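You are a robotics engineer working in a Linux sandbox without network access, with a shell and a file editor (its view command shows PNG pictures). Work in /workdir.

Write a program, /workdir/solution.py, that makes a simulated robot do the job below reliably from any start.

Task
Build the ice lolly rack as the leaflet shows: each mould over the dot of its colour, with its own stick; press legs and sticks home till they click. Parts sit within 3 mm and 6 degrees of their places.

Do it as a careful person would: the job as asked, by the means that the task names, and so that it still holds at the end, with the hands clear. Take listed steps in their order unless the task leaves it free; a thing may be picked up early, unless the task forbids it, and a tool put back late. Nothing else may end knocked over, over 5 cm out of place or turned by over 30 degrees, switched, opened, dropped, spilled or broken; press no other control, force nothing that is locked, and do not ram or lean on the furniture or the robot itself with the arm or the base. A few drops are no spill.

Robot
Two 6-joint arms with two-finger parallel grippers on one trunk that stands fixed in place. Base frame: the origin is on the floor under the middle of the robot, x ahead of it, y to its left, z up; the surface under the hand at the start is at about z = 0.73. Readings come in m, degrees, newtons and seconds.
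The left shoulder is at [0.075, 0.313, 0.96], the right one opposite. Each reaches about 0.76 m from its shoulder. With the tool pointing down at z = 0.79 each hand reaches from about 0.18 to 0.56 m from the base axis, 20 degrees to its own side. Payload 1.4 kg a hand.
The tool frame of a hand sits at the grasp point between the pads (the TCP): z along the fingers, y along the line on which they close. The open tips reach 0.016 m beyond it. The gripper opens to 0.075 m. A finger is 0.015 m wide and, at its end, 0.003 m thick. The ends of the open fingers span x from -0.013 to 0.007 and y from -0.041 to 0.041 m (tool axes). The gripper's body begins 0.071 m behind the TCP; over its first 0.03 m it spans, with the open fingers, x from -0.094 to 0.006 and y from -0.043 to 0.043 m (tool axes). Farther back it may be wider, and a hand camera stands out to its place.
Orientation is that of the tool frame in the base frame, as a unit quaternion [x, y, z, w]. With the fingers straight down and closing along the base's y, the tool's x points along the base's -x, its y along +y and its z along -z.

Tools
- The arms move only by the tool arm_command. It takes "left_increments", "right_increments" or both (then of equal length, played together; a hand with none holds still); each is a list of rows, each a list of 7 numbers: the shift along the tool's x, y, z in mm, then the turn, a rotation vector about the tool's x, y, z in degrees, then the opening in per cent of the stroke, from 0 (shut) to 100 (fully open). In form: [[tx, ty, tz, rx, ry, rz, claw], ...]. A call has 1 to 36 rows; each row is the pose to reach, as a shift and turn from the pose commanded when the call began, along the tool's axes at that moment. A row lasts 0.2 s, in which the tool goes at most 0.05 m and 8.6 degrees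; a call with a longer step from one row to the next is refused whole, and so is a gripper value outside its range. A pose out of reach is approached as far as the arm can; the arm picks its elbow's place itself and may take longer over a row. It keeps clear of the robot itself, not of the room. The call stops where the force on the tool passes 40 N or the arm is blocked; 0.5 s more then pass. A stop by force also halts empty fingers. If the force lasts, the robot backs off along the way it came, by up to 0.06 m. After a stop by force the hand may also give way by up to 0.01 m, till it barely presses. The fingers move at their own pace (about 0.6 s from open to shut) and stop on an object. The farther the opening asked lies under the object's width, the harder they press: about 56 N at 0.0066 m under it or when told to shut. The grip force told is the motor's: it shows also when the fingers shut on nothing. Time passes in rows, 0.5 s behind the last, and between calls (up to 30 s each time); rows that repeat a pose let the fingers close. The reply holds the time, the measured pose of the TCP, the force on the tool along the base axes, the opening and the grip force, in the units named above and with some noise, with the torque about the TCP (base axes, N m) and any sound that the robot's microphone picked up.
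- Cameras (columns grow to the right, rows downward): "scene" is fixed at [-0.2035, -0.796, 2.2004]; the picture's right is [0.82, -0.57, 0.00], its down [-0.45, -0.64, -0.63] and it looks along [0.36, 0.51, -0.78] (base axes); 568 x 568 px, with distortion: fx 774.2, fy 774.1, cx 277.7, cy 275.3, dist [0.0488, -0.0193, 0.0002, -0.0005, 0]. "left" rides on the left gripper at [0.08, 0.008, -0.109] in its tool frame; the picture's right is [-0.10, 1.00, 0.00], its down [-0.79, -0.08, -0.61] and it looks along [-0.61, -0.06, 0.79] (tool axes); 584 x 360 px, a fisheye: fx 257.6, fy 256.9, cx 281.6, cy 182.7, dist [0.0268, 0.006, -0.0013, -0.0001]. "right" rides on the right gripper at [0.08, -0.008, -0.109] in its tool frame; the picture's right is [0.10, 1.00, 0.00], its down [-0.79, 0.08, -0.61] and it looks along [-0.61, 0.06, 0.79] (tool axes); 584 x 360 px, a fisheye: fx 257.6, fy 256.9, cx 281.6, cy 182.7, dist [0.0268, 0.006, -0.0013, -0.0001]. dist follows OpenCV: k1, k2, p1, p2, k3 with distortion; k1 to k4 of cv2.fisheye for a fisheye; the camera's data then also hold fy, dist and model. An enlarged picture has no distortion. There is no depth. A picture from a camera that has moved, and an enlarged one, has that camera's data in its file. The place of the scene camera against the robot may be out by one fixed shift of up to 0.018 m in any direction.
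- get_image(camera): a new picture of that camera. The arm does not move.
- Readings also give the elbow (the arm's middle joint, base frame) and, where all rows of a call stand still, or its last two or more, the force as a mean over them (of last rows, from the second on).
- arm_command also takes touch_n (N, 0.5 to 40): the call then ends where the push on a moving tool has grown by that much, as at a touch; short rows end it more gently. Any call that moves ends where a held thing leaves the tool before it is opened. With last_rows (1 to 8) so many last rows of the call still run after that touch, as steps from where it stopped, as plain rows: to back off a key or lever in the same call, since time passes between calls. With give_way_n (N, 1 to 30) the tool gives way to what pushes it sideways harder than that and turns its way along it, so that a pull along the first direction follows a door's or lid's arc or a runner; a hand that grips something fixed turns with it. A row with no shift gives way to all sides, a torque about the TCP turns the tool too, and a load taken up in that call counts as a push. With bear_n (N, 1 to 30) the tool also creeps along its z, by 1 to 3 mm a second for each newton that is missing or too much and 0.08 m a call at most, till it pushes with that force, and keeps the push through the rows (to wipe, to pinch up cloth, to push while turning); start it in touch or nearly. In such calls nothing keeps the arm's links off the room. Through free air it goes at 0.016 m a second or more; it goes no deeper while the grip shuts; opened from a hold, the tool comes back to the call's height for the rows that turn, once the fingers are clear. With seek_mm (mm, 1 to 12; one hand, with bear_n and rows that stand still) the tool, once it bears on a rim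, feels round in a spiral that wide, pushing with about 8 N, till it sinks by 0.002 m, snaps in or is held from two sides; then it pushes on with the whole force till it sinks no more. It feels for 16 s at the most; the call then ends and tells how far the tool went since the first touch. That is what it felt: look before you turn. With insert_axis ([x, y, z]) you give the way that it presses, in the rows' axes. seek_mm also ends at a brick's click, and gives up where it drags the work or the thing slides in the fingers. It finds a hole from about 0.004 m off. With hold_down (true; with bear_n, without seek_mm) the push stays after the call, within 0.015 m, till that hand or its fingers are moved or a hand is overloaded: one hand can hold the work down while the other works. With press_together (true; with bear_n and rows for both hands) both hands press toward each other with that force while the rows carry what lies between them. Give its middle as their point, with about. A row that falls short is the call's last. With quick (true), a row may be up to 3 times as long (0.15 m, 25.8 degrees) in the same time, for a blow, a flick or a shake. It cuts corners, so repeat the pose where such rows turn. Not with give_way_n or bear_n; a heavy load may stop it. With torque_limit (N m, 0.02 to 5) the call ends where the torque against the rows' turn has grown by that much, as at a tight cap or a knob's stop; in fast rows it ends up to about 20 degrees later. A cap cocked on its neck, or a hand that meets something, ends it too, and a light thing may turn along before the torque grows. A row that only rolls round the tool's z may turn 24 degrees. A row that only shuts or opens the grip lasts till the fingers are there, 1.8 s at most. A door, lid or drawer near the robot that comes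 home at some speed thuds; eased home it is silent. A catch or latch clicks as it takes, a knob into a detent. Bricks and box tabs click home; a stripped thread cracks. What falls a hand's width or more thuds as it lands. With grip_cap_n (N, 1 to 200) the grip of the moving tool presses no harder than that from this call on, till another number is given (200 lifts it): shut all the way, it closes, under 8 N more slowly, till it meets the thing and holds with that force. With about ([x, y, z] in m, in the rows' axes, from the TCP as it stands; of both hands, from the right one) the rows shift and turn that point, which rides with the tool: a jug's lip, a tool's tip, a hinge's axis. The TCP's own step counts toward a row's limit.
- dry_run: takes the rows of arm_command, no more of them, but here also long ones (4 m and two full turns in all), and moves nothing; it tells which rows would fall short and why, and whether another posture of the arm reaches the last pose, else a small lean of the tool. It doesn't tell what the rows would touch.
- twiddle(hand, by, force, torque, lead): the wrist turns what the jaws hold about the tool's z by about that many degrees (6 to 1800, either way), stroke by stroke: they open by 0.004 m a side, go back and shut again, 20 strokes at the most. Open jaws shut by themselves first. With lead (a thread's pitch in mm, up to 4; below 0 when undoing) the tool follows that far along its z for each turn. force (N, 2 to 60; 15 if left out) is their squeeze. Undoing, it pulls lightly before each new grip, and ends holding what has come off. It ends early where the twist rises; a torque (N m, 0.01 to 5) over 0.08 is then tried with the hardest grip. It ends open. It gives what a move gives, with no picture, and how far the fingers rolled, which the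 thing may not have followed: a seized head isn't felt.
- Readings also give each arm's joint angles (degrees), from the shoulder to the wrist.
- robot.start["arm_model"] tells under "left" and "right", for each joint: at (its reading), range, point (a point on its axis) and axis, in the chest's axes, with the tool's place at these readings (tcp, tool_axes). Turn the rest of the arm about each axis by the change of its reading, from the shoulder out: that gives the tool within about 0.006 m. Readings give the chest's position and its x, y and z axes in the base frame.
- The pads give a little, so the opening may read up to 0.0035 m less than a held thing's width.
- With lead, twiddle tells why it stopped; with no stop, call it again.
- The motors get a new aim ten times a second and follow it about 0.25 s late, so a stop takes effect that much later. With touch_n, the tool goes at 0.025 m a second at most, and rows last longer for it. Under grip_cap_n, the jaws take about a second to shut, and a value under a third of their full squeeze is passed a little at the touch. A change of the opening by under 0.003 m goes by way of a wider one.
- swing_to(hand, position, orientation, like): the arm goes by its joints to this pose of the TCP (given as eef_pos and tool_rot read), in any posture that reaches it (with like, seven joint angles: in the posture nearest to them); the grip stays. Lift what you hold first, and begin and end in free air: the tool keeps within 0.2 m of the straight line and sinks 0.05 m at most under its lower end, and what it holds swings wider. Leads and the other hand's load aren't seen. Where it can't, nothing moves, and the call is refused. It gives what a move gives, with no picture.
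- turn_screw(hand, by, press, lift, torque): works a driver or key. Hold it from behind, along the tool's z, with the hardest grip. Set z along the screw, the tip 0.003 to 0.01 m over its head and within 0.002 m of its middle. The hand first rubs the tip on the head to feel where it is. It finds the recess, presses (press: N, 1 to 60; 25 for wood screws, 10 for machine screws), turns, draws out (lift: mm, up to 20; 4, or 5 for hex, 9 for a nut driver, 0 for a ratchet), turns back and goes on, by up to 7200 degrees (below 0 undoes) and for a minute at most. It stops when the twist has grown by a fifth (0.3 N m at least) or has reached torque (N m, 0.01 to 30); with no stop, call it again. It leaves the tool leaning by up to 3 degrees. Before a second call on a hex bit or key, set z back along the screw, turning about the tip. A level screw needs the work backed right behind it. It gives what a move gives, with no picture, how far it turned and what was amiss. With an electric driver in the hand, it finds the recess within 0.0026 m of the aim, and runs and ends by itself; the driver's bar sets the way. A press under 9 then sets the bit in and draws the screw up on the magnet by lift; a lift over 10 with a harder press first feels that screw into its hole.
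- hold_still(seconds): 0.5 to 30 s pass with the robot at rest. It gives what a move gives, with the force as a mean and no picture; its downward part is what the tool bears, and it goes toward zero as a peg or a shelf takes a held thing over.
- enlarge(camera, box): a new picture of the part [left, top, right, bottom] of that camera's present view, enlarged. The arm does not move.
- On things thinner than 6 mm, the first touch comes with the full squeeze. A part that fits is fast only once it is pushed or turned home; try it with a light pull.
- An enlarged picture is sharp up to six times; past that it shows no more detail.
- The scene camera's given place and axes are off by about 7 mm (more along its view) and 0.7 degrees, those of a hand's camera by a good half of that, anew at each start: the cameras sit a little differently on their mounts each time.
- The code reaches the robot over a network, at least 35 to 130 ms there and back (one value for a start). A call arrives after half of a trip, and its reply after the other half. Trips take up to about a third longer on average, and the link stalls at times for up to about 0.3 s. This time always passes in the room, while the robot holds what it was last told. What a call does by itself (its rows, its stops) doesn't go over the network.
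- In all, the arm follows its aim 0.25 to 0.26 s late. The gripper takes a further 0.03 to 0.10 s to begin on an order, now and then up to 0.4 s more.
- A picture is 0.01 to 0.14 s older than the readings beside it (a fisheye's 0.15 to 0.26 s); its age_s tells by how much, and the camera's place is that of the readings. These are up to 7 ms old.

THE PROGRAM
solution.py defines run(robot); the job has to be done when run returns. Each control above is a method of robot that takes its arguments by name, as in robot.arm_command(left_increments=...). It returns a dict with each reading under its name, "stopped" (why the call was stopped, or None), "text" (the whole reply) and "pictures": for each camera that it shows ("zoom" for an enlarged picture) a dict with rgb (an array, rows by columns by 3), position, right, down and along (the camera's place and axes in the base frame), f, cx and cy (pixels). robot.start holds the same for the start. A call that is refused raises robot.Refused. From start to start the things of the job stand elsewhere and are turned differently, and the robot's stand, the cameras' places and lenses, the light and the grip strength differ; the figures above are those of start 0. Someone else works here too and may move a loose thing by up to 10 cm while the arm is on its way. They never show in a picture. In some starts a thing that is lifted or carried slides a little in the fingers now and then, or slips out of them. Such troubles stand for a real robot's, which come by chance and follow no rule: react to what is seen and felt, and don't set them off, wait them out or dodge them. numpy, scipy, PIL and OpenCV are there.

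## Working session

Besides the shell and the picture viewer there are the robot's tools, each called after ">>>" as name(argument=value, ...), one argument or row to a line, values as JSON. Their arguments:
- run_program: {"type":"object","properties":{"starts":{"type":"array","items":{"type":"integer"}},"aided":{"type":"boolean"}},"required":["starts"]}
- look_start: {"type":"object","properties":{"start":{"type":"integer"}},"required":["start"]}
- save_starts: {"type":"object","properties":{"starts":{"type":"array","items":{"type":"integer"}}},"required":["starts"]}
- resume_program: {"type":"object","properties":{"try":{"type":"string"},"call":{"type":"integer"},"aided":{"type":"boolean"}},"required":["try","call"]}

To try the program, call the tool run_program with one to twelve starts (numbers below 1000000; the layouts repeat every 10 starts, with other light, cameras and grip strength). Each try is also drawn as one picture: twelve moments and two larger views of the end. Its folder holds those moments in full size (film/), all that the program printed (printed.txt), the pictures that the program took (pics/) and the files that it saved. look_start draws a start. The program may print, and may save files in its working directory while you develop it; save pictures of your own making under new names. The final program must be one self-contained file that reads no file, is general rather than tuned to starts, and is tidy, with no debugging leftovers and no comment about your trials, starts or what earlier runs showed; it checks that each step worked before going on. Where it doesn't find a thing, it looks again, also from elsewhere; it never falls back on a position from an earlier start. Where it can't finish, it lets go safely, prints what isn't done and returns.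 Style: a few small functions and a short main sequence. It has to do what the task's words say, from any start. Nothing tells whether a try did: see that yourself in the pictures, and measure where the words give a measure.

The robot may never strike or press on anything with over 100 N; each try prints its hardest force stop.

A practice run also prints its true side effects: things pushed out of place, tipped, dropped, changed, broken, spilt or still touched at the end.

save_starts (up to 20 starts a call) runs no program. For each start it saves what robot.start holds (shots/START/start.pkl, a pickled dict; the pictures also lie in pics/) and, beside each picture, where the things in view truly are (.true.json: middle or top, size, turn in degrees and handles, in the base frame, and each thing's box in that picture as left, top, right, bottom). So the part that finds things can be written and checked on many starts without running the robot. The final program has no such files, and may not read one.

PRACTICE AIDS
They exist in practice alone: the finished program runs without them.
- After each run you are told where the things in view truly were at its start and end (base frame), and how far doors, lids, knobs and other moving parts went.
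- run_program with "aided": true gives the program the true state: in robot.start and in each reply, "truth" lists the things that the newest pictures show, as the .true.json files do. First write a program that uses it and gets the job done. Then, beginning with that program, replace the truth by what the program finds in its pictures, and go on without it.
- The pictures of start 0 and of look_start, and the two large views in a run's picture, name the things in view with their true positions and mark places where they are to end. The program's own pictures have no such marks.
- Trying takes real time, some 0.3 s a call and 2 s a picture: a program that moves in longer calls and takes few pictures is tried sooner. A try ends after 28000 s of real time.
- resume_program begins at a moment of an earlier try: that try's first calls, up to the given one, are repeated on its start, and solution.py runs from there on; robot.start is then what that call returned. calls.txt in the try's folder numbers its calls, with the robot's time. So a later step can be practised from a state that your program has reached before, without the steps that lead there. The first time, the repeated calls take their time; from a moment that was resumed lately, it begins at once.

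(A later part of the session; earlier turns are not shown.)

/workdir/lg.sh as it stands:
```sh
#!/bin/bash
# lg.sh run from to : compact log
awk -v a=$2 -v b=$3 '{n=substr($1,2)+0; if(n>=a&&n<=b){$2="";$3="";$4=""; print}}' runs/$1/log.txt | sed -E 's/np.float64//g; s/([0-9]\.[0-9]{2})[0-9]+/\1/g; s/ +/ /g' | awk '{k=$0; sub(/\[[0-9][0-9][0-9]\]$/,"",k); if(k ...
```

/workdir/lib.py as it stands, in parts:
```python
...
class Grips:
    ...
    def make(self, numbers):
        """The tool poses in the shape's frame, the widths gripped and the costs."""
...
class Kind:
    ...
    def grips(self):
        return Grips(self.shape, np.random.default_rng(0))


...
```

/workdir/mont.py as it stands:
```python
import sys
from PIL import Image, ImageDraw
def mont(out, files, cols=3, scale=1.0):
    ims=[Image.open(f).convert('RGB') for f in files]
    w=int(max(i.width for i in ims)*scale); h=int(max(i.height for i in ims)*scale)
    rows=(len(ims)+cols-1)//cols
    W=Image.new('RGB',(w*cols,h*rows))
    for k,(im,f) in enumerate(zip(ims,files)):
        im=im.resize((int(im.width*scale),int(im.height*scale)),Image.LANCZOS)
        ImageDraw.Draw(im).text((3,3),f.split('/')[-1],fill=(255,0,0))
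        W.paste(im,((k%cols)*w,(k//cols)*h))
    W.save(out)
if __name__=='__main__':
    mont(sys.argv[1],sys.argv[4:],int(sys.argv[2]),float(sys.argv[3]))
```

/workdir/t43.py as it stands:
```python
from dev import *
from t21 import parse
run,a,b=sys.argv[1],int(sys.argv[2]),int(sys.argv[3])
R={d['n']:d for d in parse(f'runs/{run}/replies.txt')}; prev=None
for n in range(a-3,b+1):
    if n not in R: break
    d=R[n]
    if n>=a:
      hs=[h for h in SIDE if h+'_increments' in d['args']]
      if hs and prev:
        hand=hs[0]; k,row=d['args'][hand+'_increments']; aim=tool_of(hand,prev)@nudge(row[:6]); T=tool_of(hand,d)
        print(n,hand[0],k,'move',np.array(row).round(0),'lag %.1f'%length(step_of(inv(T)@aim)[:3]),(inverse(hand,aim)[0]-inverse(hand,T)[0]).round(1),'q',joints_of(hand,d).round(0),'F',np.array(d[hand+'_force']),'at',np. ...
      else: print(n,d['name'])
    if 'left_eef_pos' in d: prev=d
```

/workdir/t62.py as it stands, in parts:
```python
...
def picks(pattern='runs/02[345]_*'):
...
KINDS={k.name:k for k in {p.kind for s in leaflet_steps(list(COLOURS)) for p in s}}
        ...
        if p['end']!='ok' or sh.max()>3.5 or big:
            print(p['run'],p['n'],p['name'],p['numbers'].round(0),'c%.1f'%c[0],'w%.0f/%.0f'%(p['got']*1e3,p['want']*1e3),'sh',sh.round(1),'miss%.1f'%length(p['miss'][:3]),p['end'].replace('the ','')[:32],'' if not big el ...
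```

```bash
cd /workdir; grep -c "robot's body" runs/02[3456]_*/replies.txt | grep -v ":0"; grep -h "out of reach" runs/02[56]_*/replies.txt | sed -E 's/.*\(row [0-9]+: //; s/short by.*//' | sort | uniq -c; ./lg.sh 026_start98 591 720 170 | grep -v "^#6[3-5]\|^#69" | head -40; OMP_NUM_THREADS=1 python3 t43.py 026_start98 604 619 | cut -c1-170
```

```text
runs/026_start99/replies.txt:15
      1 joint 6 at its end (1 is at the shoulder); 
     15 the arm would meet the robot's body; 
#591 onto 0.92 [-1.25 -0.35 0.56 -0. 0. 0.08] [-3.48 -0.5 2.75 -2.44] [093]
#591 sits blue mould 0.84 [ 2.13 -0.58 -0.6 0.18 -1.64 -0.02] 1.02 [095]
#591 ===== purple mould 0
#600 inspect 0.86 [-0.78 -0.21 -0.25 -3.26 7.22 -0.66] [097]
#600 try left 3.60 [ 0. 0. 6.92 15.06 101.73 -20.41 -15.06]
#607 pre-grasp 0.70 [-0.28 0.41 -0.31 0.4 -0.44 0.16] [098]
#615 gripped [ 1.05 -0.34 -0.13 -0.1 -0.01 0.1 ] 0.00 0.02
#618 TROUBLE the fingers have missed the purple mould
#628 find rack 0.90 [099]
#628 board [1.63 0.45 0. 0. 0. 0.05]
#628 ===== orange mould 1
#662 inspect 0.13 [ 2.4 -0.92 3.69 0.55 2.87 0.18] [101]
#662 inspect wider 0.02 0.91 [102]
#662 try left 5.27 [ 0. 0. -15.16 -0.59 140.94 -15.7 7.8 ]
#662 try left 5.42 [ 0. 1. -15.44 16.54 158.12 -6.01 -5.48]
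#662 try left 5.54 [ 0. 0. -11.98 14.98 142.35 3.49 -10.64]
#662 try left 5.67 [ 0. 1. 12.52 -2.39 242.29 22.17 -15.76]
#662 try left 6.41 [ 0. 0. 1.99 -1.12 200.7 -15.31 -2.82]
#662 try left 6.46 [ 0. 1. 3.64 -0.65 179.41 14.02 1.76]
#662 try left 6.47 [ 1. 0. 4.77 15.5 163.12 -0.31 4.74]
#662 try left 6.54 [ 0. 0. -13.71 -0.9 180.51 -11.13 4.24]
#662 try left 6.55 [ 0. 0. -17.33 13.88 215.83 2.59 12.78]
#662 try left 6.55 [ 0. 1. 2.22 -1.78 187.09 15.82 -2.84]
#662 try left 6.59 [ 0. 0. 6.97 -2.47 178.14 -16.49 0.3 ]
#662 try left 6.61 [ 0. 1. -12.59 -0.47 207.21 14.32 -4.39]
#662 try left 6.70 [ 0. 1. 14.59 1.81 159.94 12.3 7.41]
#662 try left 6.70 [ 0. 0. -14.72 15.49 198.8 9.88 4.11]
#662 try left 6.70 [ 0. 0. 4.3 -1.57 138. -14.25 7.19]
#662 try left 6.70 [ 0. 0. -5.84 15.64 203.16 7.6 11.81]
#662 try left 6.83 [ 0. 0. -11.78 12.88 171.84 11.37 -1.54]
#662 try left 6.87 [ 0. 0. -15.57 -0.33 167.3 -10.99 -2.92]
#662 try left 6.87 [ 1. 0. 7.24 16.5 150.9 1.49 6.93]
#662 try left 6.87 [ 0. 1. 5.72 15.16 161.2 -8.46 -13.15]
#662 drag {((2.14e-18), (0.03), (0.0)): (4.44), ((-0.02), (0.02), (0.0)): (4.37), ((-0.02), (-0.02), (0.0)): (4.22), ((-6.42e-18), (-0.03), (0.0)): (4.55), ((0.07), (0.0)
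#674 TROUBLE neither hand can get at the purple mould
#674 ===== orange mould 2
#681 inspect 0 [-0. 0. 0. -0. -0. 0.] [103]
#681 inspect wider 0.02 0.86 [104]
#681 drag {((0.03), (0.0), (0.0)): (15.21), ((0.02), (0.02), (0.0)): (21.66), ((2.14e-18), (0.03), (0.0)): (22.68), ((-0.02), (0.02), (0.0)): (22.70), ((-0.03), (4.28e-18
#700 ===== purple mould 2
604 l 5 move [12. 16. 20.  0. -0.  0. 62.] lag 4.4 [-0.1  0.8 -0.2 -0.7 -0.2 -0.1] q [ 12.  41. 106. -38.  46.   3.] F [-2.7 -0.5  1.6] at [0.62 0.29 0.88] 
605 l 6 move [16. 16. 23.  0. -0.  0. 62.] lag 1.1 [-0.1  0.1 -0.2  0.2 -0.1 -0.1] q [ 11.  48. 100. -39.  46.   3.] F [-2.3  0.3  1.4] at [0.64 0.29 0.86] 
606 hold_still
607 enlarge
608 l 2 move [-0.  0.  0. -0. -1.  0. 62.] lag 1.4 [-0.  -0.3  0.4 -0.1 -0.  -0.2] q [ 11.  48.  99. -40.  46.   3.] F [-1.7 -1.   0. ] at [0.64 0.29 0.86] 
609 l 5 move [ 23.   7. -18.  -0.   0.  -0.  62.] lag 3.9 [ 0.3  0.   0.5 -0.4  0.3  0.2] q [ 13.  49. 103. -44.  48.   3.] F [-1.2 -0.5  0. ] at [0.62 0.31 0.84] 
610 l 6 move [ 26.   9. -20.  -0.   0.  -0.  62.] lag 3.8 [ 0.1  0.1 -0.1  1.1  0.2 -0. ] q [ 16.  51. 106. -49.  50.   5.] F [ 0.8 -0.3  1.3] at [0.61 0.32 0.82] 
611 l 2 move [ 4. -0. -1.  0.  1. -1. 62.] lag 4.7 [-0.1 -0.3 -0.2 -0.1 -0.1  0. ] q [ 16.  52. 106. -48.  51.   5.] F [ 0.8 -0.1  0.1] at [0.6  0.33 0.82] 
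612 l 2 move [-5.  0.  1.  0. -0.  1. 62.] lag 4.6 [-0.1 -0.4 -0.1 -0.  -0.1  0.1] q [ 16.  52. 106. -48.  51.   5.] F [ 0.3 -1.2 -1.3] at [0.6  0.33 0.82] 
613 l 2 move [-5.  0.  1. -0. -0.  1. 62.] lag 3.8 [-0.  -0.3 -0.1  0.   0.   0.1] q [ 16.  52. 106. -48.  51.   5.] F [-0.9  0.5 -1. ] at [0.6  0.33 0.82] 
614 l 2 move [-4.  0.  0.  0. -0.  0. 62.] lag 1.1 [ 0.   0.1  0.2 -0.4 -0.2  0.1] q [ 16.  51. 106. -48.  51.   5.] F [ 0.5  0.4 -0.9] at [0.61 0.33 0.82] 
615 l 3 move [ 0. -0.  0.  0. -0. -0.  0.] lag 8.9 [-0.2  0.1  0.2  1.8 -0.  -1.2] q [ 16.  51. 106. -49.  51.   6.] F [ 3.1  2.9 -1.4] at [0.61 0.33 0.83] 
616 l 3 move [ 0. -0.  0.  0. -0. -0. 62.] lag 3.8 [ 0.1  0.1 -0.  -1.3  0.   0.3] q [ 16.  51. 106. -48.  51.   6.] F [ 0.5 -0.2 -1.4] at [0.61 0.33 0.82] 
617 l 18 move [-73. -49.  -7.  -0.  -0.   0.  62.] lag 2.0 [ 0.2 -0.1  0.3 -0.4  0.1  0.9] q [ 12.  35. 112. -39.  46.   3.] F [ 7.3  1.5 -2.8] at [0.6  0.29 0.9 ] 
618 l 1 move [-0. -0. -0. -0.  0.  0. 62.] lag 0.9 [-0.1 -0.  -0.1 -0.  -0.  -0.1] q [ 12.  35. 112. -39.  46.   3.] F [ 2.2 -0.2  0. ] at [0.6  0.29 0.9 ] 
619 l 18 move [  32. -279.   69.  -40.   34.  -95.   62.] lag 3.5 [-0.2 -0.1 -0.2 -0.3 -0.5 -0.6] q [-23.  30.  95.  25.  15. -97.] F [ 0.  -0.1 -0.7] at [0.49 0.02 0.9 ]
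```

```bash
cd /workdir; ./lg.sh 026_start98 700 830 400 | grep -v "try left" | grep -A6 "= purple" | head -24; python3 mont.py v/m1.png 3 0.7 runs/026_start98/n{097,098,101,102}.jpg $(ls runs/026_start98/n10[5-7].jpg | head -2)
```

```text
#700 ===== purple mould 2
#706 inspect 0 [ 0. -0. 0. 0. -0. -0.] [105]
#706 inspect wider 0.02 0.32 [106]
#717 inspect wider 0.13 0.55 [107]
#717 drag {((2.14e-18), (0.03), (0.0)): (5.59), ((-0.02), (0.02), (0.0)): (4.52), ((-0.03), (4.28e-18), (0.0)): (4.47), ((-0.02), (-0.02), (0.0)): (4.58), ((-6.42e-18), (-0.03), (0.0)): (19.47), ((0.02), (-0.02), (0.0)): (5.94), ((-0.04), (0.04), (0.0)): (6.50), ((-0.07), (8.57e-18), (0.0)): (4.97), ((-0.04), (-0.04), (0.0)): (5.16), ((-1.28e-17), (-0.07), (0.0)): (19.95), ((0.04), (-0.04), (0.0))
#717 TROUBLE no finger reaches the spot to press on
#717 ===== orange mould 3
--
#805 ===== purple mould 3
#814 inspect 0.63 [-0.93 0.43 1.48 1.84 0.14 0.36] [126]
#814 inspect wider 0.02 0.63 [127]
#824 inspect wider 0.13 0.63 [128]
#824 drag {((0.03), (0.0), (0.0)): (5.19), ((0.02), (0.02), (0.0)): (5.29), ((2.14e-18), (0.03), (0.0)): (5.71), ((-0.02), (0.02), (0.0)): (4.56), ((-0.03), (4.28e-18), (0.0)): (4.42), ((-0.02), (-0.02), (0.0)): (4.55), ((-6.42e-18), (-0.03), (0.0)): (16.71), ((0.02), (-0.02), (0.0)): (5.41), ((0.07), (0.0), (0.0)): (2.55), ((0.04), (0.04), (0.0)): (7.99), ((-0.04), (0.04), (0.0)): (6.69), ((-0.07
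#824 TROUBLE no finger reaches the spot to press on
#824 ===== purple mould 4
#830 inspect 0.67 [-0.57 -0.35 0.37 0.39 0.34 -0.43] [129]
#830 inspect wider 0.02 0.67 [130]
#830 drag {((0.03), (0.0), (0.0)): (5.32), ((0.02), (0.02), (0.0)): (5.21), ((2.14e-18), (0.03), (0.0)): (5.33), ((-0.02), (0.02), (0.0)): (4.56), ((-0.03), (4.28e-18), (0.0)): (4.45), ((-0.02), (-0.02), (0.0)): (4.54), ((-6.42e-18), (-0.03), (0.0)): (17.44), ((0.02), (-0.02), (0.0)): (5.60), ((0.07), (0.0), (0.0)): (2.47), ((0.04), (0.04), (0.0)): (7.32), ((-0.04), (0.04), (0.0)): (6.68), ((-0.07
#830 TROUBLE no finger reaches the spot to press on
#830 ===== purple mould 5
```

View /workdir/v/m1.png

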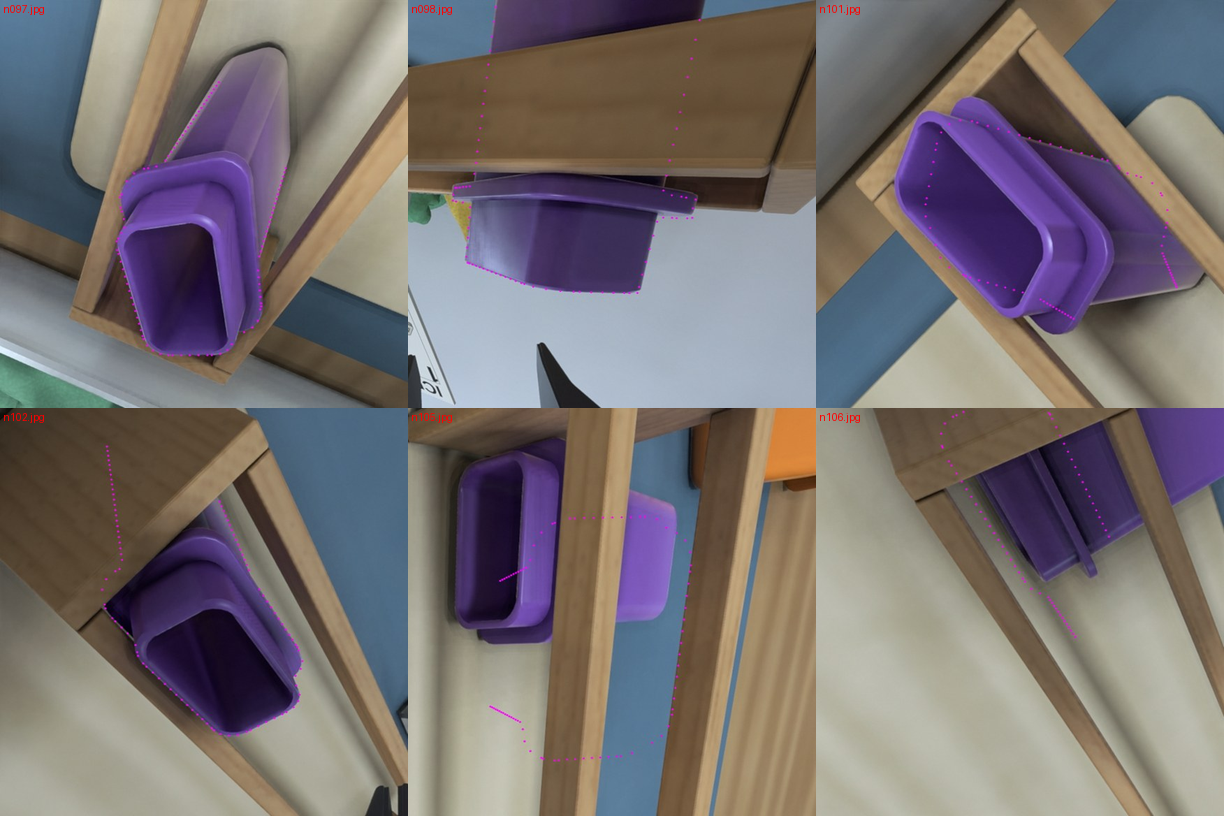

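```bash
cd /workdir; cat > t74.py <<'E'
from t62 import *
from collections import defaultdict
P=picks('runs/02[3456]_*'); D=defaultdict(list)
for p in P: D[(p['run'][-1],p['name'])].append(p)
for key in sorted(D):
    ps=D[key]
    if sum(p['end']!='ok' for p in ps)>=1 and key[1] not in('plate','leg') or max(p['cost'] for p in ps)>5.5:
        print('L%s %s'%key)
        for p in ps:
            c=KINDS[p['name'].split()[-1]].grips.make(p['numbers'][None])[2][0]
            print('   ',p['run'][:3],p['hand'][0],' '.join('%d'%round(x) for x in p['numbers']),'| %.1f %.1f'%(p['cost'],c),'w%.0f/%.0f'%(p['got']*1e3,p['want']*1e3),p['end'].replace('the ','').replace(p['name'],'').replace('fingers have ','')[:16])
E
OMP_NUM_THREADS=1 python3 t74.py | awk '/^L/{printf "\n%s:", $0; next} {sub(/^ +/,""); printf " [%s]", $0}'
```

```text
L0 orange stick: [023 r 1 0 5 27 243 -6 -9 | 5.3 1.4 w19/20  has left hand] [023 r 1 0 3 0 237 -3 0 | 3.7 0.5 w45/46 ok] [024 r 1 0 5 32 252 -13 -17 | 6.0 2.3 w19/20 ok] [025 r 1 0 2 -24 241 -14 -13 | 6.2 1.2 w11/10 ok] [026 r 1 1 -5 27 112 -13 -16 | 6.3 2.3 w19/20 ok]
L1 blue mould: [023 l 1 1 6 -21 316 -4 -11 | 5.3 0.6 w37/38 ok] [023 r 1 1 2 15 155 2 -7 | 1.3 0.5 w40/38 ok] [024 l 1 1 6 -14 320 -4 -7 | 4.9 0.5 w38/38 ok] [025 l 1 1 6 -19 317 -5 -8 | 4.9 0.5 w55/38 missed ] [025 l 1 1 0 -22 314 -4 -11 | 5.7 0.4 w36/38 ok] [026 l 1 1 5 -21 312 -5 -4 | 5.9 0.4 w37/38 ok]
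L1 blue stick: [023 r 1 0 4 17 231 3 4 | 2.7 0.8 w19/20 ok] [024 r 1 1 -10 0 130 1 5 | 5.2 1.0 w0/46 missed ] [024 r 1 1 -11 1 132 4 -12 | 3.6 1.9 w45/46 ok] [025 r 1 1 -11 1 132 5 -12 | 4.6 1.9 w45/46  has left hand] [025 r 1 0 0 -21 39 -4 4 | 3.6 0.5 w10/10 ok] [026 r 1 1 -11 1 132 -2 -10 | 4.1 1.3 w2/46 missed ] [026 r 0 0 -1 -51 261 20 -3 | 4.4 1.1 w2/2 ok]
L1 orange stick: [023 r 1 0 12 1 221 3 12 | 6.1 3.3 w0/46 missed ] [023 r 0 0 -2 -24 59 15 -13 | 3.8 1.0 w2/2 ok] [024 r 1 0 13 0 224 9 10 | 7.2 4.3 w2/46 missed ] [024 r 0 1 -2 -55 38 -21 10 | 5.6 1.5 w25/2 missed ] [024 r 0 1 0 -52 38 -24 8 | 5.6 1.6 w26/2 missed ] [024 r 0 1 7 -48 41 -20 4 | 4.7 1.2 w2/2 ok] [025 r 1 0 12 0 223 10 13 | 6.4 3.7 w2/46 missed ] [025 r 0 1 6 -55 52 -23 1 | 4.9 1.6 w2/2 ok] [026 r 1 0 8 2 225 8 16 | 7.7 1.7 w36/46 missed ] [026 r 1 0 9 1 224 11 13 | 7.0 2.0 w1/46 missed ] [026 r 0 1 8 -48 47 -23 1 | 4.7 1.3 w2/2 ok]
L1 yellow stick: [023 r 1 1 -3 -28 331 7 11 | 3.6 0.6 w11/10 ok] [024 r 1 1 -1 -28 332 7 9 | 3.6 0.6 w11/10 ok] [025 r 1 1 2 -1 327 9 11 | 3.7 0.8 w36/46 missed ] [025 r 1 1 -5 -44 310 19 -2 | 4.0 1.1 w10/10 ok] [026 r 1 1 -2 -49 315 2 -4 | 4.2 0.6 w11/10 ok]
L2 purple stick: [023 r 1 1 6 0 327 -2 2 | 4.0 0.6 w45/46 right hand is ca] [023 r 1 1 8 1 330 3 2 | 3.9 0.9 w44/46 ok] [024 r 1 1 6 0 327 3 5 | 3.8 0.7 w45/46 ok] [025 r 1 0 -5 5 33 10 2 | 3.9 0.8 w45/46 ok] [026 r 1 1 -1 9 328 4 5 | 3.7 0.6 w45/46 ok]
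L2 yellow stick: [023 r 1 0 -8 4 57 -13 5 | 4.6 1.1 w44/46  has left hand] [023 r 1 1 4 3 310 5 9 | 3.5 0.7 w44/46 ok] [024 r 1 0 -4 4 57 -14 -3 | 4.9 0.9 w45/46 ok] [025 r 1 1 9 2 306 -16 -4 | 4.4 2.7 w8/46 missed ] [025 r 1 0 -11 -49 240 11 2 | 3.8 0.7 w11/10 ok] [026 r 1 1 8 2 307 -13 -5 | 4.2 1.0 w44/46 ok]
L3 orange mould: [023 l 1 0 1 6 253 -12 -5 | 5.1 0.9 w49/48  is caught on so] [023 l 1 1 4 14 237 -14 -4 | 2.5 1.0 w40/38 ok] [024 l 1 0 1 12 212 20 -1 | 4.0 1.1 w46/38 missed ] [024 l 1 1 7 -27 268 7 -7 | 4.2 0.6 w38/38  is caught on so] [024 l 1 1 4 16 254 5 -3 | 2.7 0.9 w39/38  is caught on so] [024 l 1 1 6 13 259 6 -5 | 3.6 0.8 w40/38 left hand is cau] [024 l 1 1 0 14 241 -11 -2 | 2.0 0.7 w55/38 missed ] [024 l 1 0 3 13 214 9 -8 | 2.1 0.7 w10/38 missed ] [024 l 1 0 0 -33 268 1 1 | 3.8 0.2 w49/36 missed ] [024 l 1 0 2 -31 272 2 1 | 3.7 0.2 w48/36 missed ] [024 l 1 0 4 -33 271 4 2 | 3.7 0.3 w50/36 missed ] [024 l 1 0 2 -33 272 2 4 | 4.1 0.3 w50/36 missed ] [025 l 1 1 -1 16 236 -18 5 | 4.6 2.3 w2/38 missed ] [025 l 1 1 11 11 259 -11 -16 | 3.9 2.3 w47/38 missed ] [025 l 1 1 -1 14 248 -5 -3 | 1.7 0.6 w39/38  has left hand] [025 l 1 1 -1 15 248 -3 -1 | 1.7 0.6 w39/38 ok] [026 l 1 1 4 14 244 -22 2 | 3.5 1.4 w0/38 missed ] [026 l 1 0 6 -51 263 3 -3 | 4.1 0.6 w35/34 ok]
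L3 pan: [023 r 1 0 1 21 151 2 -3 | 1.9 0.5 w56/56 ok] [024 r 1 0 -3 21 153 1 -3 | 2.0 0.5 w56/56 ok] [025 l 1 0 -14 25 129 -13 6 | 2.6 3.2 w57/56  is caught on so] [025 r 1 0 -8 25 135 -2 -14 | 2.5 3.1 w56/56 ok] [026 r 1 1 -18 23 218 4 7 | 2.3 1.0 w55/56 ok]
L4 blue mould: [023 l 0 1 4 14 231 -4 -3 | 1.5 0.6 w23/22 ok] [024 l 0 0 4 13 134 -4 -2 | 1.6 0.6 w23/22 ok] [025 l 0 0 4 13 134 -3 -4 | 1.7 0.6 w23/22  is caught on so] [025 l 0 1 2 14 231 -1 -1 | 1.6 0.6 w23/22 ok] [026 l 0 1 3 14 230 -4 -3 | 1.6 0.6 w23/22 ok]
L5 green stick: [023 r 1 1 12 -48 110 -3 -5 | 3.2 0.5 w10/10  is caught on so] [023 r 1 0 4 1 234 3 6 | 3.5 0.6 w45/46 ok] [024 r 1 1 16 -40 106 -3 -1 | 3.2 0.4 w10/10 ok] [025 r 1 0 -14 -46 251 1 0 | 3.3 0.4 w10/10 ok] [026 r 1 1 14 -43 106 2 5 | 3.3 0.5 w10/10 ok]
L5 purple stick: [023 r 1 0 10 0 231 -7 -5 | 3.0 1.2 w44/46 ok] [024 r 1 0 12 -2 236 -8 -1 | 3.7 1.4 w45/46 ok] [025 r 1 1 -8 0 124 -9 4 | 3.3 0.9 w46/46 ok] [026 r 1 0 8 3 238 -9 5 | 3.0 1.2 w45/46  has left hand] [026 r 1 0 9 0 232 -6 -4 | 2.8 0.9 w44/46 ok]
L8 blue stick: [023 r 1 0 -2 -26 279 -27 6 | 5.5 1.7 w2/10 missed ] [023 r 1 0 1 -32 303 -25 -1 | 4.8 1.4 w2/10 missed ] [023 r 1 1 0 -21 339 5 -8 | 3.4 0.5 w11/10 ok] [024 r 1 0 0 -25 305 -24 -5 | 4.4 1.2 w2/10 missed ] [024 r 0 0 0 -21 321 -4 -4 | 3.2 0.2 w2/2 ok] [025 r 1 0 1 -30 308 -21 -6 | 4.4 1.1 w10/10  has left hand] [025 r 1 1 -4 -45 315 12 -5 | 3.8 0.8 w11/10 ok] [026 l 1 0 1 -24 231 -15 7 | 4.9 1.0 w11/10 ok]
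L8 orange mould: [023 l 1 1 9 2 326 -2 19 | 7.5 3.8 w45/48 ok] [024 l 1 1 11 2 325 0 20 | 6.8 4.0 w47/48 ok] [025 l 1 1 11 3 325 0 19 | 6.9 3.8 w70/48 missed ] [025 l 1 1 9 3 325 0 21 | 6.8 4.1 w69/48 missed ] [025 l 1 1 10 3 326 1 23 | 7.6 5.0 w71/48 missed ] [025 l 1 1 12 1 325 5 16 | 8.1 4.8 w46/48 ok] [026 l 1 1 9 -1 322 -1 21 | 9.8 4.2 w46/48 ok]
L8 purple mould: [023 l 0 1 17 15 236 0 11 | 5.7 1.2 w23/22 ok] [024 l 0 1 -11 16 159 5 8 | 5.1 0.8 w24/22 ok] [025 l 1 1 -6 14 255 -4 -1 | 6.1 0.4 w39/38 ok] [026 l 0 0 7 15 102 -20 -15 | 3.6 1.4 w8/22 missed ]
L9 green stick: [023 r 1 1 -4 28 111 0 0 | 5.8 0.9 w19/20 right arm was st]
L9 purple stick: [023 r 1 0 -6 -20 279 2 0 | 3.3 0.3 w11/10 right hand is ca] [023 r 1 0 5 18 244 -10 2 | 3.1 1.2 w19/20 ok]
```

```bash
cd /workdir; ls; wc -l src/*; cat build.sh final.sh
```

```text
__pycache__
build.sh
dev.py
dev2.py
e1.py
edit.py
ev.sh
exp
fake.py
final.py
final.sh
lg.sh
lib.py
mont.py
old
pics
rp.py
runs
shots
solution.py
src
st.sh
start0
t1.py
t10.py
t11.py
t12.py
t13.py
t14.py
t15.py
t16.py
t17.py
t18.py
t19.py
t2.py
t20.py
t21.py
t22.py
t23.py
t24.py
t25.py
t26.py
t27.py
t28.py
t29.py
t3.py
t30.py
t31.py
t32.py
t33.py
t34.py
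t35.py
t36.py
t37.py
t38.py
t39.py
t4.py
t40.py
t41.py
t42.py
t43.py
t44.py
t45.py
t46.py
t47.py
t48.py
t49.py
t5.py
t50.py
t51.py
t52.py
t53.py
t54.py
t55.py
t56.py
t57.py
t58.py
t59.py
t6.py
t60.py
t61.py
t62.py
t63.py
t64.py
t65.py
t66.py
t67.py
t68.py
t69.py
t7.py
t70.py
t71.py
t72.py
t73.py
t74.py
t8.py
t9.py
v
   175 src/a_geom.py
    96 src/b_view.py
   162 src/c_shape.py
    78 src/d_model.py
   159 src/e_fit.py
   285 src/f_arm.py
   133 src/g_room.py
   161 src/h_find.py
   185 src/i_plan.py
    55 src/j_parts.py
   265 src/k_moves.py
   257 src/l_place.py
   126 src/m_main.py
  2137 total
#!/bin/bash
# usage: build.sh files...  -> solution.py
cd /workdir; cat src/[a-y]_*.py > lib.py; cat lib.py "$@" > solution.py; python3 -m py_compile solution.py
#!/bin/bash
# the sources without their logging calls -> final.py
cd /workdir; cat src/[a-y]_*.py | grep -vE '^\s*(for view in views: )?(note|show|dump)\(' > final.py; python3 -m py_compile final.py && grep -nE '\b(note|show|dump)\(' final.py; wc -l final.py
```

```bash
cd /workdir; cat src/i_plan.py src/j_parts.py
```

```text
# ---------------------------------------------------------------- grips

HALF_TURNS = spin(2, [0, 180])
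PAD_POINT = np.array([0.001, 0, 0.010])


def pad_points():
    """Points (x, z) on a finger's inner face, counted from the pad's point in mm, and how far they lie inside its firm part."""
    x, z = lattice((-59, -39), (7, 15), 2).reshape(-1, 2).T
    inside = x - np.interp(z, (-38, -22, 16), (-56, -37, -3))
    margins = np.c_[np.minimum(inside - 2, 5 - x), np.where(z > -12, 13 - z, -1)]
    return (np.c_[x, z] - 1000 * PAD_POINT[::2])[inside >= 0], margins[inside >= 0]


def hand_balls(T, opening):
    """The balls of either gripper alone."""
    return np.concatenate([carry_balls(T, finger_pair(opening)), carry_balls(T, np.vstack([PALM, *CAMERA.values()]))], -2)


def backed(T, by):
    """The tool pose T drawn back along the fingers."""
    return T @ pose((0, 0, -by))


class Grips:
    """The ways to grip a shape.

    A grip is seven numbers: the axis of closing (0 for y, 1 for x), which way round the hand is, the place of
    the pads on that face (two, in mm), the angle from which the fingers come, and two angles of skew.
    """

    def __init__(self, shape, random):
        self.shape, (self.pad, self.margins) = shape, pad_points()
        self.low = np.floor(1000 * shape.corners.min(0)).astype(int) - 3
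        high = np.ceil(1000 * shape.corners.max(0)).astype(int) + 3
        solid = np.array([shape.distance(slab / 1000) < 1e-5 for slab in lattice(self.low, high, 1)])
        self.faces = [solid.sum(1), solid.sum(0)]
        spots = [(axis, *(cell + self.low[[axis, 2]])) for axis, face in enumerate(self.faces)
                 for cell in np.argwhere((face > 0) & (face < 64))]
        axis, u, z = np.array(spots)[random.integers(len(spots), size=12000)].T
        numbers = np.c_[axis, random.integers(2, size=len(u)), u, z, random.uniform(0, 360, len(u)), 0 * u, 0 * u]
        T, width, cost = self.make(numbers)
        keep = np.flatnonzero(cost < 1.5)[:4000]
        for by in (0, 0.02, 0.05):
            keep = keep[clearance(hand_balls(backed(T[keep], by), width[keep] + 0.012), [(pose(), shape)]) > 0.002]
        self.numbers = numbers[keep]
        best = keep[np.argsort(cost[keep])]
        self.cell = np.array([0.1, 0.1, 400 * shape.radius, np.clip(200 * np.ptp(shape.corners[:, 2]), 4, 20), 16])
        best = best[thinned(numbers[best, :5], self.cell)]
        self.T, self.width, self.cost, self.shared = T[best], width[best], cost[best], {}

    def make(self, numbers):
        """The tool poses in the shape's frame, the widths gripped and the costs."""
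        if len(numbers) > 1500:
            return map(np.concatenate, zip(*map(self.make, np.array_split(numbers, 2))))
        axis, flip, u, z, angle, roll, yaw = numbers.T
        square = shifted(spin(1, angle) @ spin(2, 180 * flip), np.c_[u, 0 * u, z] / 1000)
        covered = np.rint(self.pad @ np.swapaxes(square[:, :3:2, :3:2], 1, 2) + np.c_[u, z][:, None]).astype(int)
        most, least = np.zeros((2,) + covered.shape[:2])
        for k, face in enumerate(self.faces):
            cells = tuple(np.moveaxis((covered[axis == k] - self.low[[k, 2]]).clip(0, np.array(face.shape) - 1), -1, 0))
            most[axis == k], least[axis == k] = ndimage.maximum_filter(face, 3)[cells], face[cells]
        width = most.max(1)
        touch = (least >= width[:, None] - 2) & (least > 0) & (self.margins >= 0).all(1)
        askew = width[:, None] / 2 * np.abs(np.radians(np.c_[yaw, roll]))
        beyond = np.where(touch, (askew[:, None] - self.margins).max(2), 9).min(1)
        count = touch.sum(1) + 1e-6
        spread = np.sqrt((touch @ (self.pad ** 2).sum(1) / count - ((touch @ self.pad / count[:, None]) ** 2).sum(1)).clip(0.01))
        lever = length((touch[..., None] * covered).sum(1) / count[:, None] / 1000 - (0, self.shape.middle[2]))
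        skew = np.hypot(roll, yaw)
        cost = 2.5 / count + (0.5 + 2 * lever * self.shape.radius / 0.003) / spread + (skew / 25) ** 2 + (skew > 28) * 9 + (width > 63) * 9
        cost += 0.5 * beyond.clip(0)
        T = spin(2, 90 * axis) @ square @ spin(0, roll) @ spin(2, yaw) @ pose(-PAD_POINT)
        return T, (width - 0.5) / 1000, cost

    def beside(self, grip, width):
        """The cost of each grip for a second hand, while one hand has the part by this grip."""
        key = grip.round(4).tobytes()
        if key not in self.shared:
            first = np.vstack([hand_balls(grip, width), hand_balls(grip, width + 0.011), hand_balls(backed(grip, 0.025), width + 0.011)])
            free, space = np.arange(len(self.T)), np.full(len(self.T), 0.012)
            for by, wider in ((0, 0.011), (0, 0), (0.025, 0.011)):
                second = hand_balls(backed(self.T[free], by), self.width[free] + wider)
                space[free] = np.minimum(space[free], clearance(second, [], first, 0.012))
                free = free[space[free] > 0.003]
            self.shared[key] = np.where(space > 0.003, 1.5 + self.cost + 0.005 / space.clip(0.003), 99)
        return self.shared[key]


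def opening_for(width, numbers):
    return np.minimum(width + 0.011 + 0.0005 * np.hypot(numbers[..., 5], numbers[..., 6]), STROKE)


def tightness(spare, space):
    """The cost of a posture near the joints' ends or near an obstacle; over 10 where it can't be taken."""
    lack = (1.5 - spare).clip(0) / 3 + (0.001 - space).clip(0) * 1000
    return np.where(lack > 0, 10 + lack, (3 / spare.clip(1) + 0.003 / space.clip(0.001) - 0.3).clip(0))


def pose_costs(arm, T, opening, things):
    """The cost of each of several tool poses."""
    q, spare = arm.solve(T)
    space, able = np.full(len(T), -0.03), np.flatnonzero(spare > -20)
    if len(able):
        balls = arm.balls(q[able], np.broadcast_to(opening, len(T))[able])
        space[able] = clearance(balls, things + arm.room.stand, most=0.015)
    return tightness(spare, space) + ramp(q[:, 2], 60, 30)


def place_costs(arm, part, grips, width, held=False):
    """For each of the part's two ways round and each grip, the cost of putting it in its place.

    A grip that is only planned must have some room to spare; from one that is held, the part may slide the last bit.
    """
    costs, things = [], arm.room.things(part)
    short = part.kind.drop if held else min(part.kind.drop - 0.0015, 0)
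    for turn in HALF_TURNS:
        T = shifted(part.goal @ turn @ grips, short * Z)
        cost = 0.8 * (1 + T[:, 2, 2]) + pose_costs(arm, T, width + 0.008, things)
        for other, opening in ((shifted(T, (part.kind.entry + 0.02) * Z), width), (backed(T, 0.04), width + 0.008)):
            able = cost < 10
            more = pose_costs(arm, other[able], np.broadcast_to(opening, len(T))[able], things)
            cost[able] += np.where(more < 10, 0.3 * more, more)
        costs.append(cost)
    return np.array(costs)


def held_costs(arm):
    """The cost of putting the load in its place as it is held, for each of its two ways round."""
    return place_costs(arm, arm.load, inv(arm.in_hand)[None], np.array([arm.width + 0.001]), held=True)[:, 0]


def pick_grips(arm, part, things):
    """Grips with which the arm can take hold of the part, and their costs, cheapest first."""
    grips, random = part.kind.grips, arm.room.random
    tried = np.tile(grips.numbers, (3, 1))
    tried[len(grips.numbers):, 5:] = random.normal(0, 12, (2 * len(grips.numbers), 2))
    numbers, costs = np.zeros((0, 7)), np.zeros(0)
    for scale in (1.5, 1.5, 1, 1, 0.6, 0.6, 0.3):
        T, width, cost = grips.make(tried)
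        T, spare = part.pose @ T, arm.solve(part.pose @ T)[1]
        keep = np.flatnonzero((cost < 5) & (spare > -20) & (T[:, 2, 2] < 0.3))[:2500]
        if not len(keep):
            break
        opening = opening_for(width[keep], tried[keep])
        cost = cost[keep] + pose_costs(arm, T[keep], opening, things + [(part.pose, part.shape)])
        numbers, costs = np.vstack([numbers, tried[keep]]), np.r_[costs, cost]
        order = np.argsort(costs)
        order = order[np.sort(thinned(numbers[order, :5], grips.cell))][:400]
        numbers, costs = numbers[order], costs[order]
        tried = numbers[np.minimum(*random.integers(min(len(numbers), 90), size=(2, 500)))]
        tried = tried + scale * random.normal(size=tried.shape) * (0, 0, 2, 2, 5, 5, 5)
    return numbers, costs


def onward_costs(arm, part):
    """The cost of bringing the part to its place once the arm has it, for each grip, with one handover at the most."""
    grips = part.kind.grips
    own, others = (place_costs(hand, part, grips.T, grips.width).min(0) for hand in (arm, arm.other))
    best = np.argsort(others + grips.cost)[:120:3]
    passed = [grips.beside(grips.T[k], grips.width[k]) - grips.cost + grips.cost[k] + others[k] for k in best]
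    return np.minimum(own, np.min(passed, 0))


def meeting(giver, grip, width):
    """A pose in the air at which the giver's load can be taken with a grip, or None."""
    room, taker, part = giver.room, giver.other, giver.load
    places = carry(room.robot_pose, room.random.uniform((0.2, -0.22, 0.86), (0.46, 0.22, 1.08), (3, len(ANY_TURNS), 3)))
    poses = shifted(ANY_TURNS, places)[places[..., 0] > -0.15]
    ends = [(giver, inv(giver.in_hand), 0), (taker, grip, 0), (taker, grip, 0.06), (giver, inv(giver.in_hand), 0.05)]
    for arm, T, by in ends:
        poses = poses[arm.solve(backed(poses @ T, by))[1] > 5]
    postures = [arm.solve(backed(poses @ T, by)) for arm, T, by in ends]
    cost = sum(3 / spare + ramp(q[:, 2], 60, 30) for q, spare in postures) + 4 * poses[:, 2, 3]
    cost += length(postures[0][0] - giver.q) / 300 + ramp(np.abs(carry(inv(part.goal), poses[:, :3, 3])[:, 0]), 0.1, 0.06)
    things = room.things(part)
    for k in np.argsort(cost)[:150]:
        given, taken, coming, going = (arm.balls(q[k], wide) for (arm, _, _), (q, _), wide in zip(
            ends, postures, np.array([giver.width, width, width, giver.width]) + 0.011))
        bodies = np.vstack([given, taken, coming, going, carry_balls(poses[k], part.shape.balls)])
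        apart = min(clearance(a[None, 2 * len(FINGER):], [], b[2 * len(FINGER):])[0] for a, b in ((given, taken), (given, coming), (going, taken)))
        if apart > 0.015 and clearance(bodies[None], things + room.stand)[0] > 0.025:
            return poses[k]


# ---------------------------------------------------------------- the kinds of parts

class Kind:
    """A shape, the ways to grip it, and how it goes into its place (lengths given in mm).

    entry is how far it goes down in all, and drop how much of that it may slide by itself. nose is the height in the
    shape that counts for the fit, and span how far that reaches along y. A part with a thin end is lowered straight
    to the height lead. A blunt one is set down a little aside of its place and with a tilt (degrees about x and y).
    """

    def __init__(self, name, shape, look, entry=0, drop=0, nose=0, span=0, lead=0, aside=(0, 0), tilt=(0, 0), clicks=False):
        self.name, self.shape, self.look, self.tilt, self.clicks = name, shape, look, np.array(tilt), clicks
        self.entry, self.drop, self.span, self.lead = np.array([entry, drop, span, lead]) / 1000
        self.nose, self.aside = nose / 1000 * Z, np.array(aside) / 1000

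    def grips(self):
        return Grips(self.shape, np.random.default_rng(0))


class Part:
    """A part, its seat in the base's frame, and the part that it goes onto."""

    def __init__(self, kind, onto=None, y=0, z=0, colour=None):
        self.kind, self.shape, self.look = kind, kind.shape, colour or kind.look
        self.name = f"{colour} {kind.name}" if colour else kind.name
        self.onto, self.seat = onto, pose((0, y / 1000, z / 1000))
        self.pose, self.score, self.failures, self.snags = None, 0.0, 0, 0
        self.done = self.clicked = self.seen_home = False

    @property
    def goal(self):
        return self.onto.goal @ inv(self.onto.seat) @ self.seat if self.onto else self.pose

    @property
    def surroundings(self):
        """Points of the part that this one goes onto, near its place."""
        own, under = self.shape.points(self.goal), self.onto.shape.points(self.onto.pose)
        return under[(cdist(under[:, :2], own[:, :2]).min(1) < 0.03) & (under[:, 2] > under[:, 2].max() - 0.02)]


def leaflet_steps(colours):
    """The parts for each step of the leaflet, given the colours of the dots."""
    base = Part(Kind("base", BASE, "white"))
    base.pose, base.score, base.done, base.seen_home = pose(), 1.0, True, True
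    pan = Kind("pan", PAN, "grey", entry=11, span=115, aside=(3.5, 3.5), tilt=(1, 5))
    leg = Kind("leg", LEG, "grey", entry=10, nose=-12, aside=(3.5, 3), tilt=(8, 5), clicks=True)
    plate = Part(Kind("plate", PLATE, "white", entry=14, drop=2, nose=-6, span=SLOT_Y, aside=(4, 0), tilt=(0, -6.5)), base, 0, 78)
    mould = Kind("mould", MOULD, None, entry=65, drop=5, lead=14)
    stick = Kind("stick", STICK, None, entry=58, nose=-6, lead=30, clicks=True)
    moulds = [Part(mould, plate, y, 78.5, colour) for y, colour in zip(HOLE_Y, colours)]
    sticks = [Part(stick, onto, y, 93.5, onto.look) for y, onto in zip(HOLE_Y, moulds)]
    return [[base], [Part(pan, base, 0, -11)], [Part(leg, base, y, 2) for y in (SLOT_Y, -SLOT_Y)], [plate], moulds, sticks]
```

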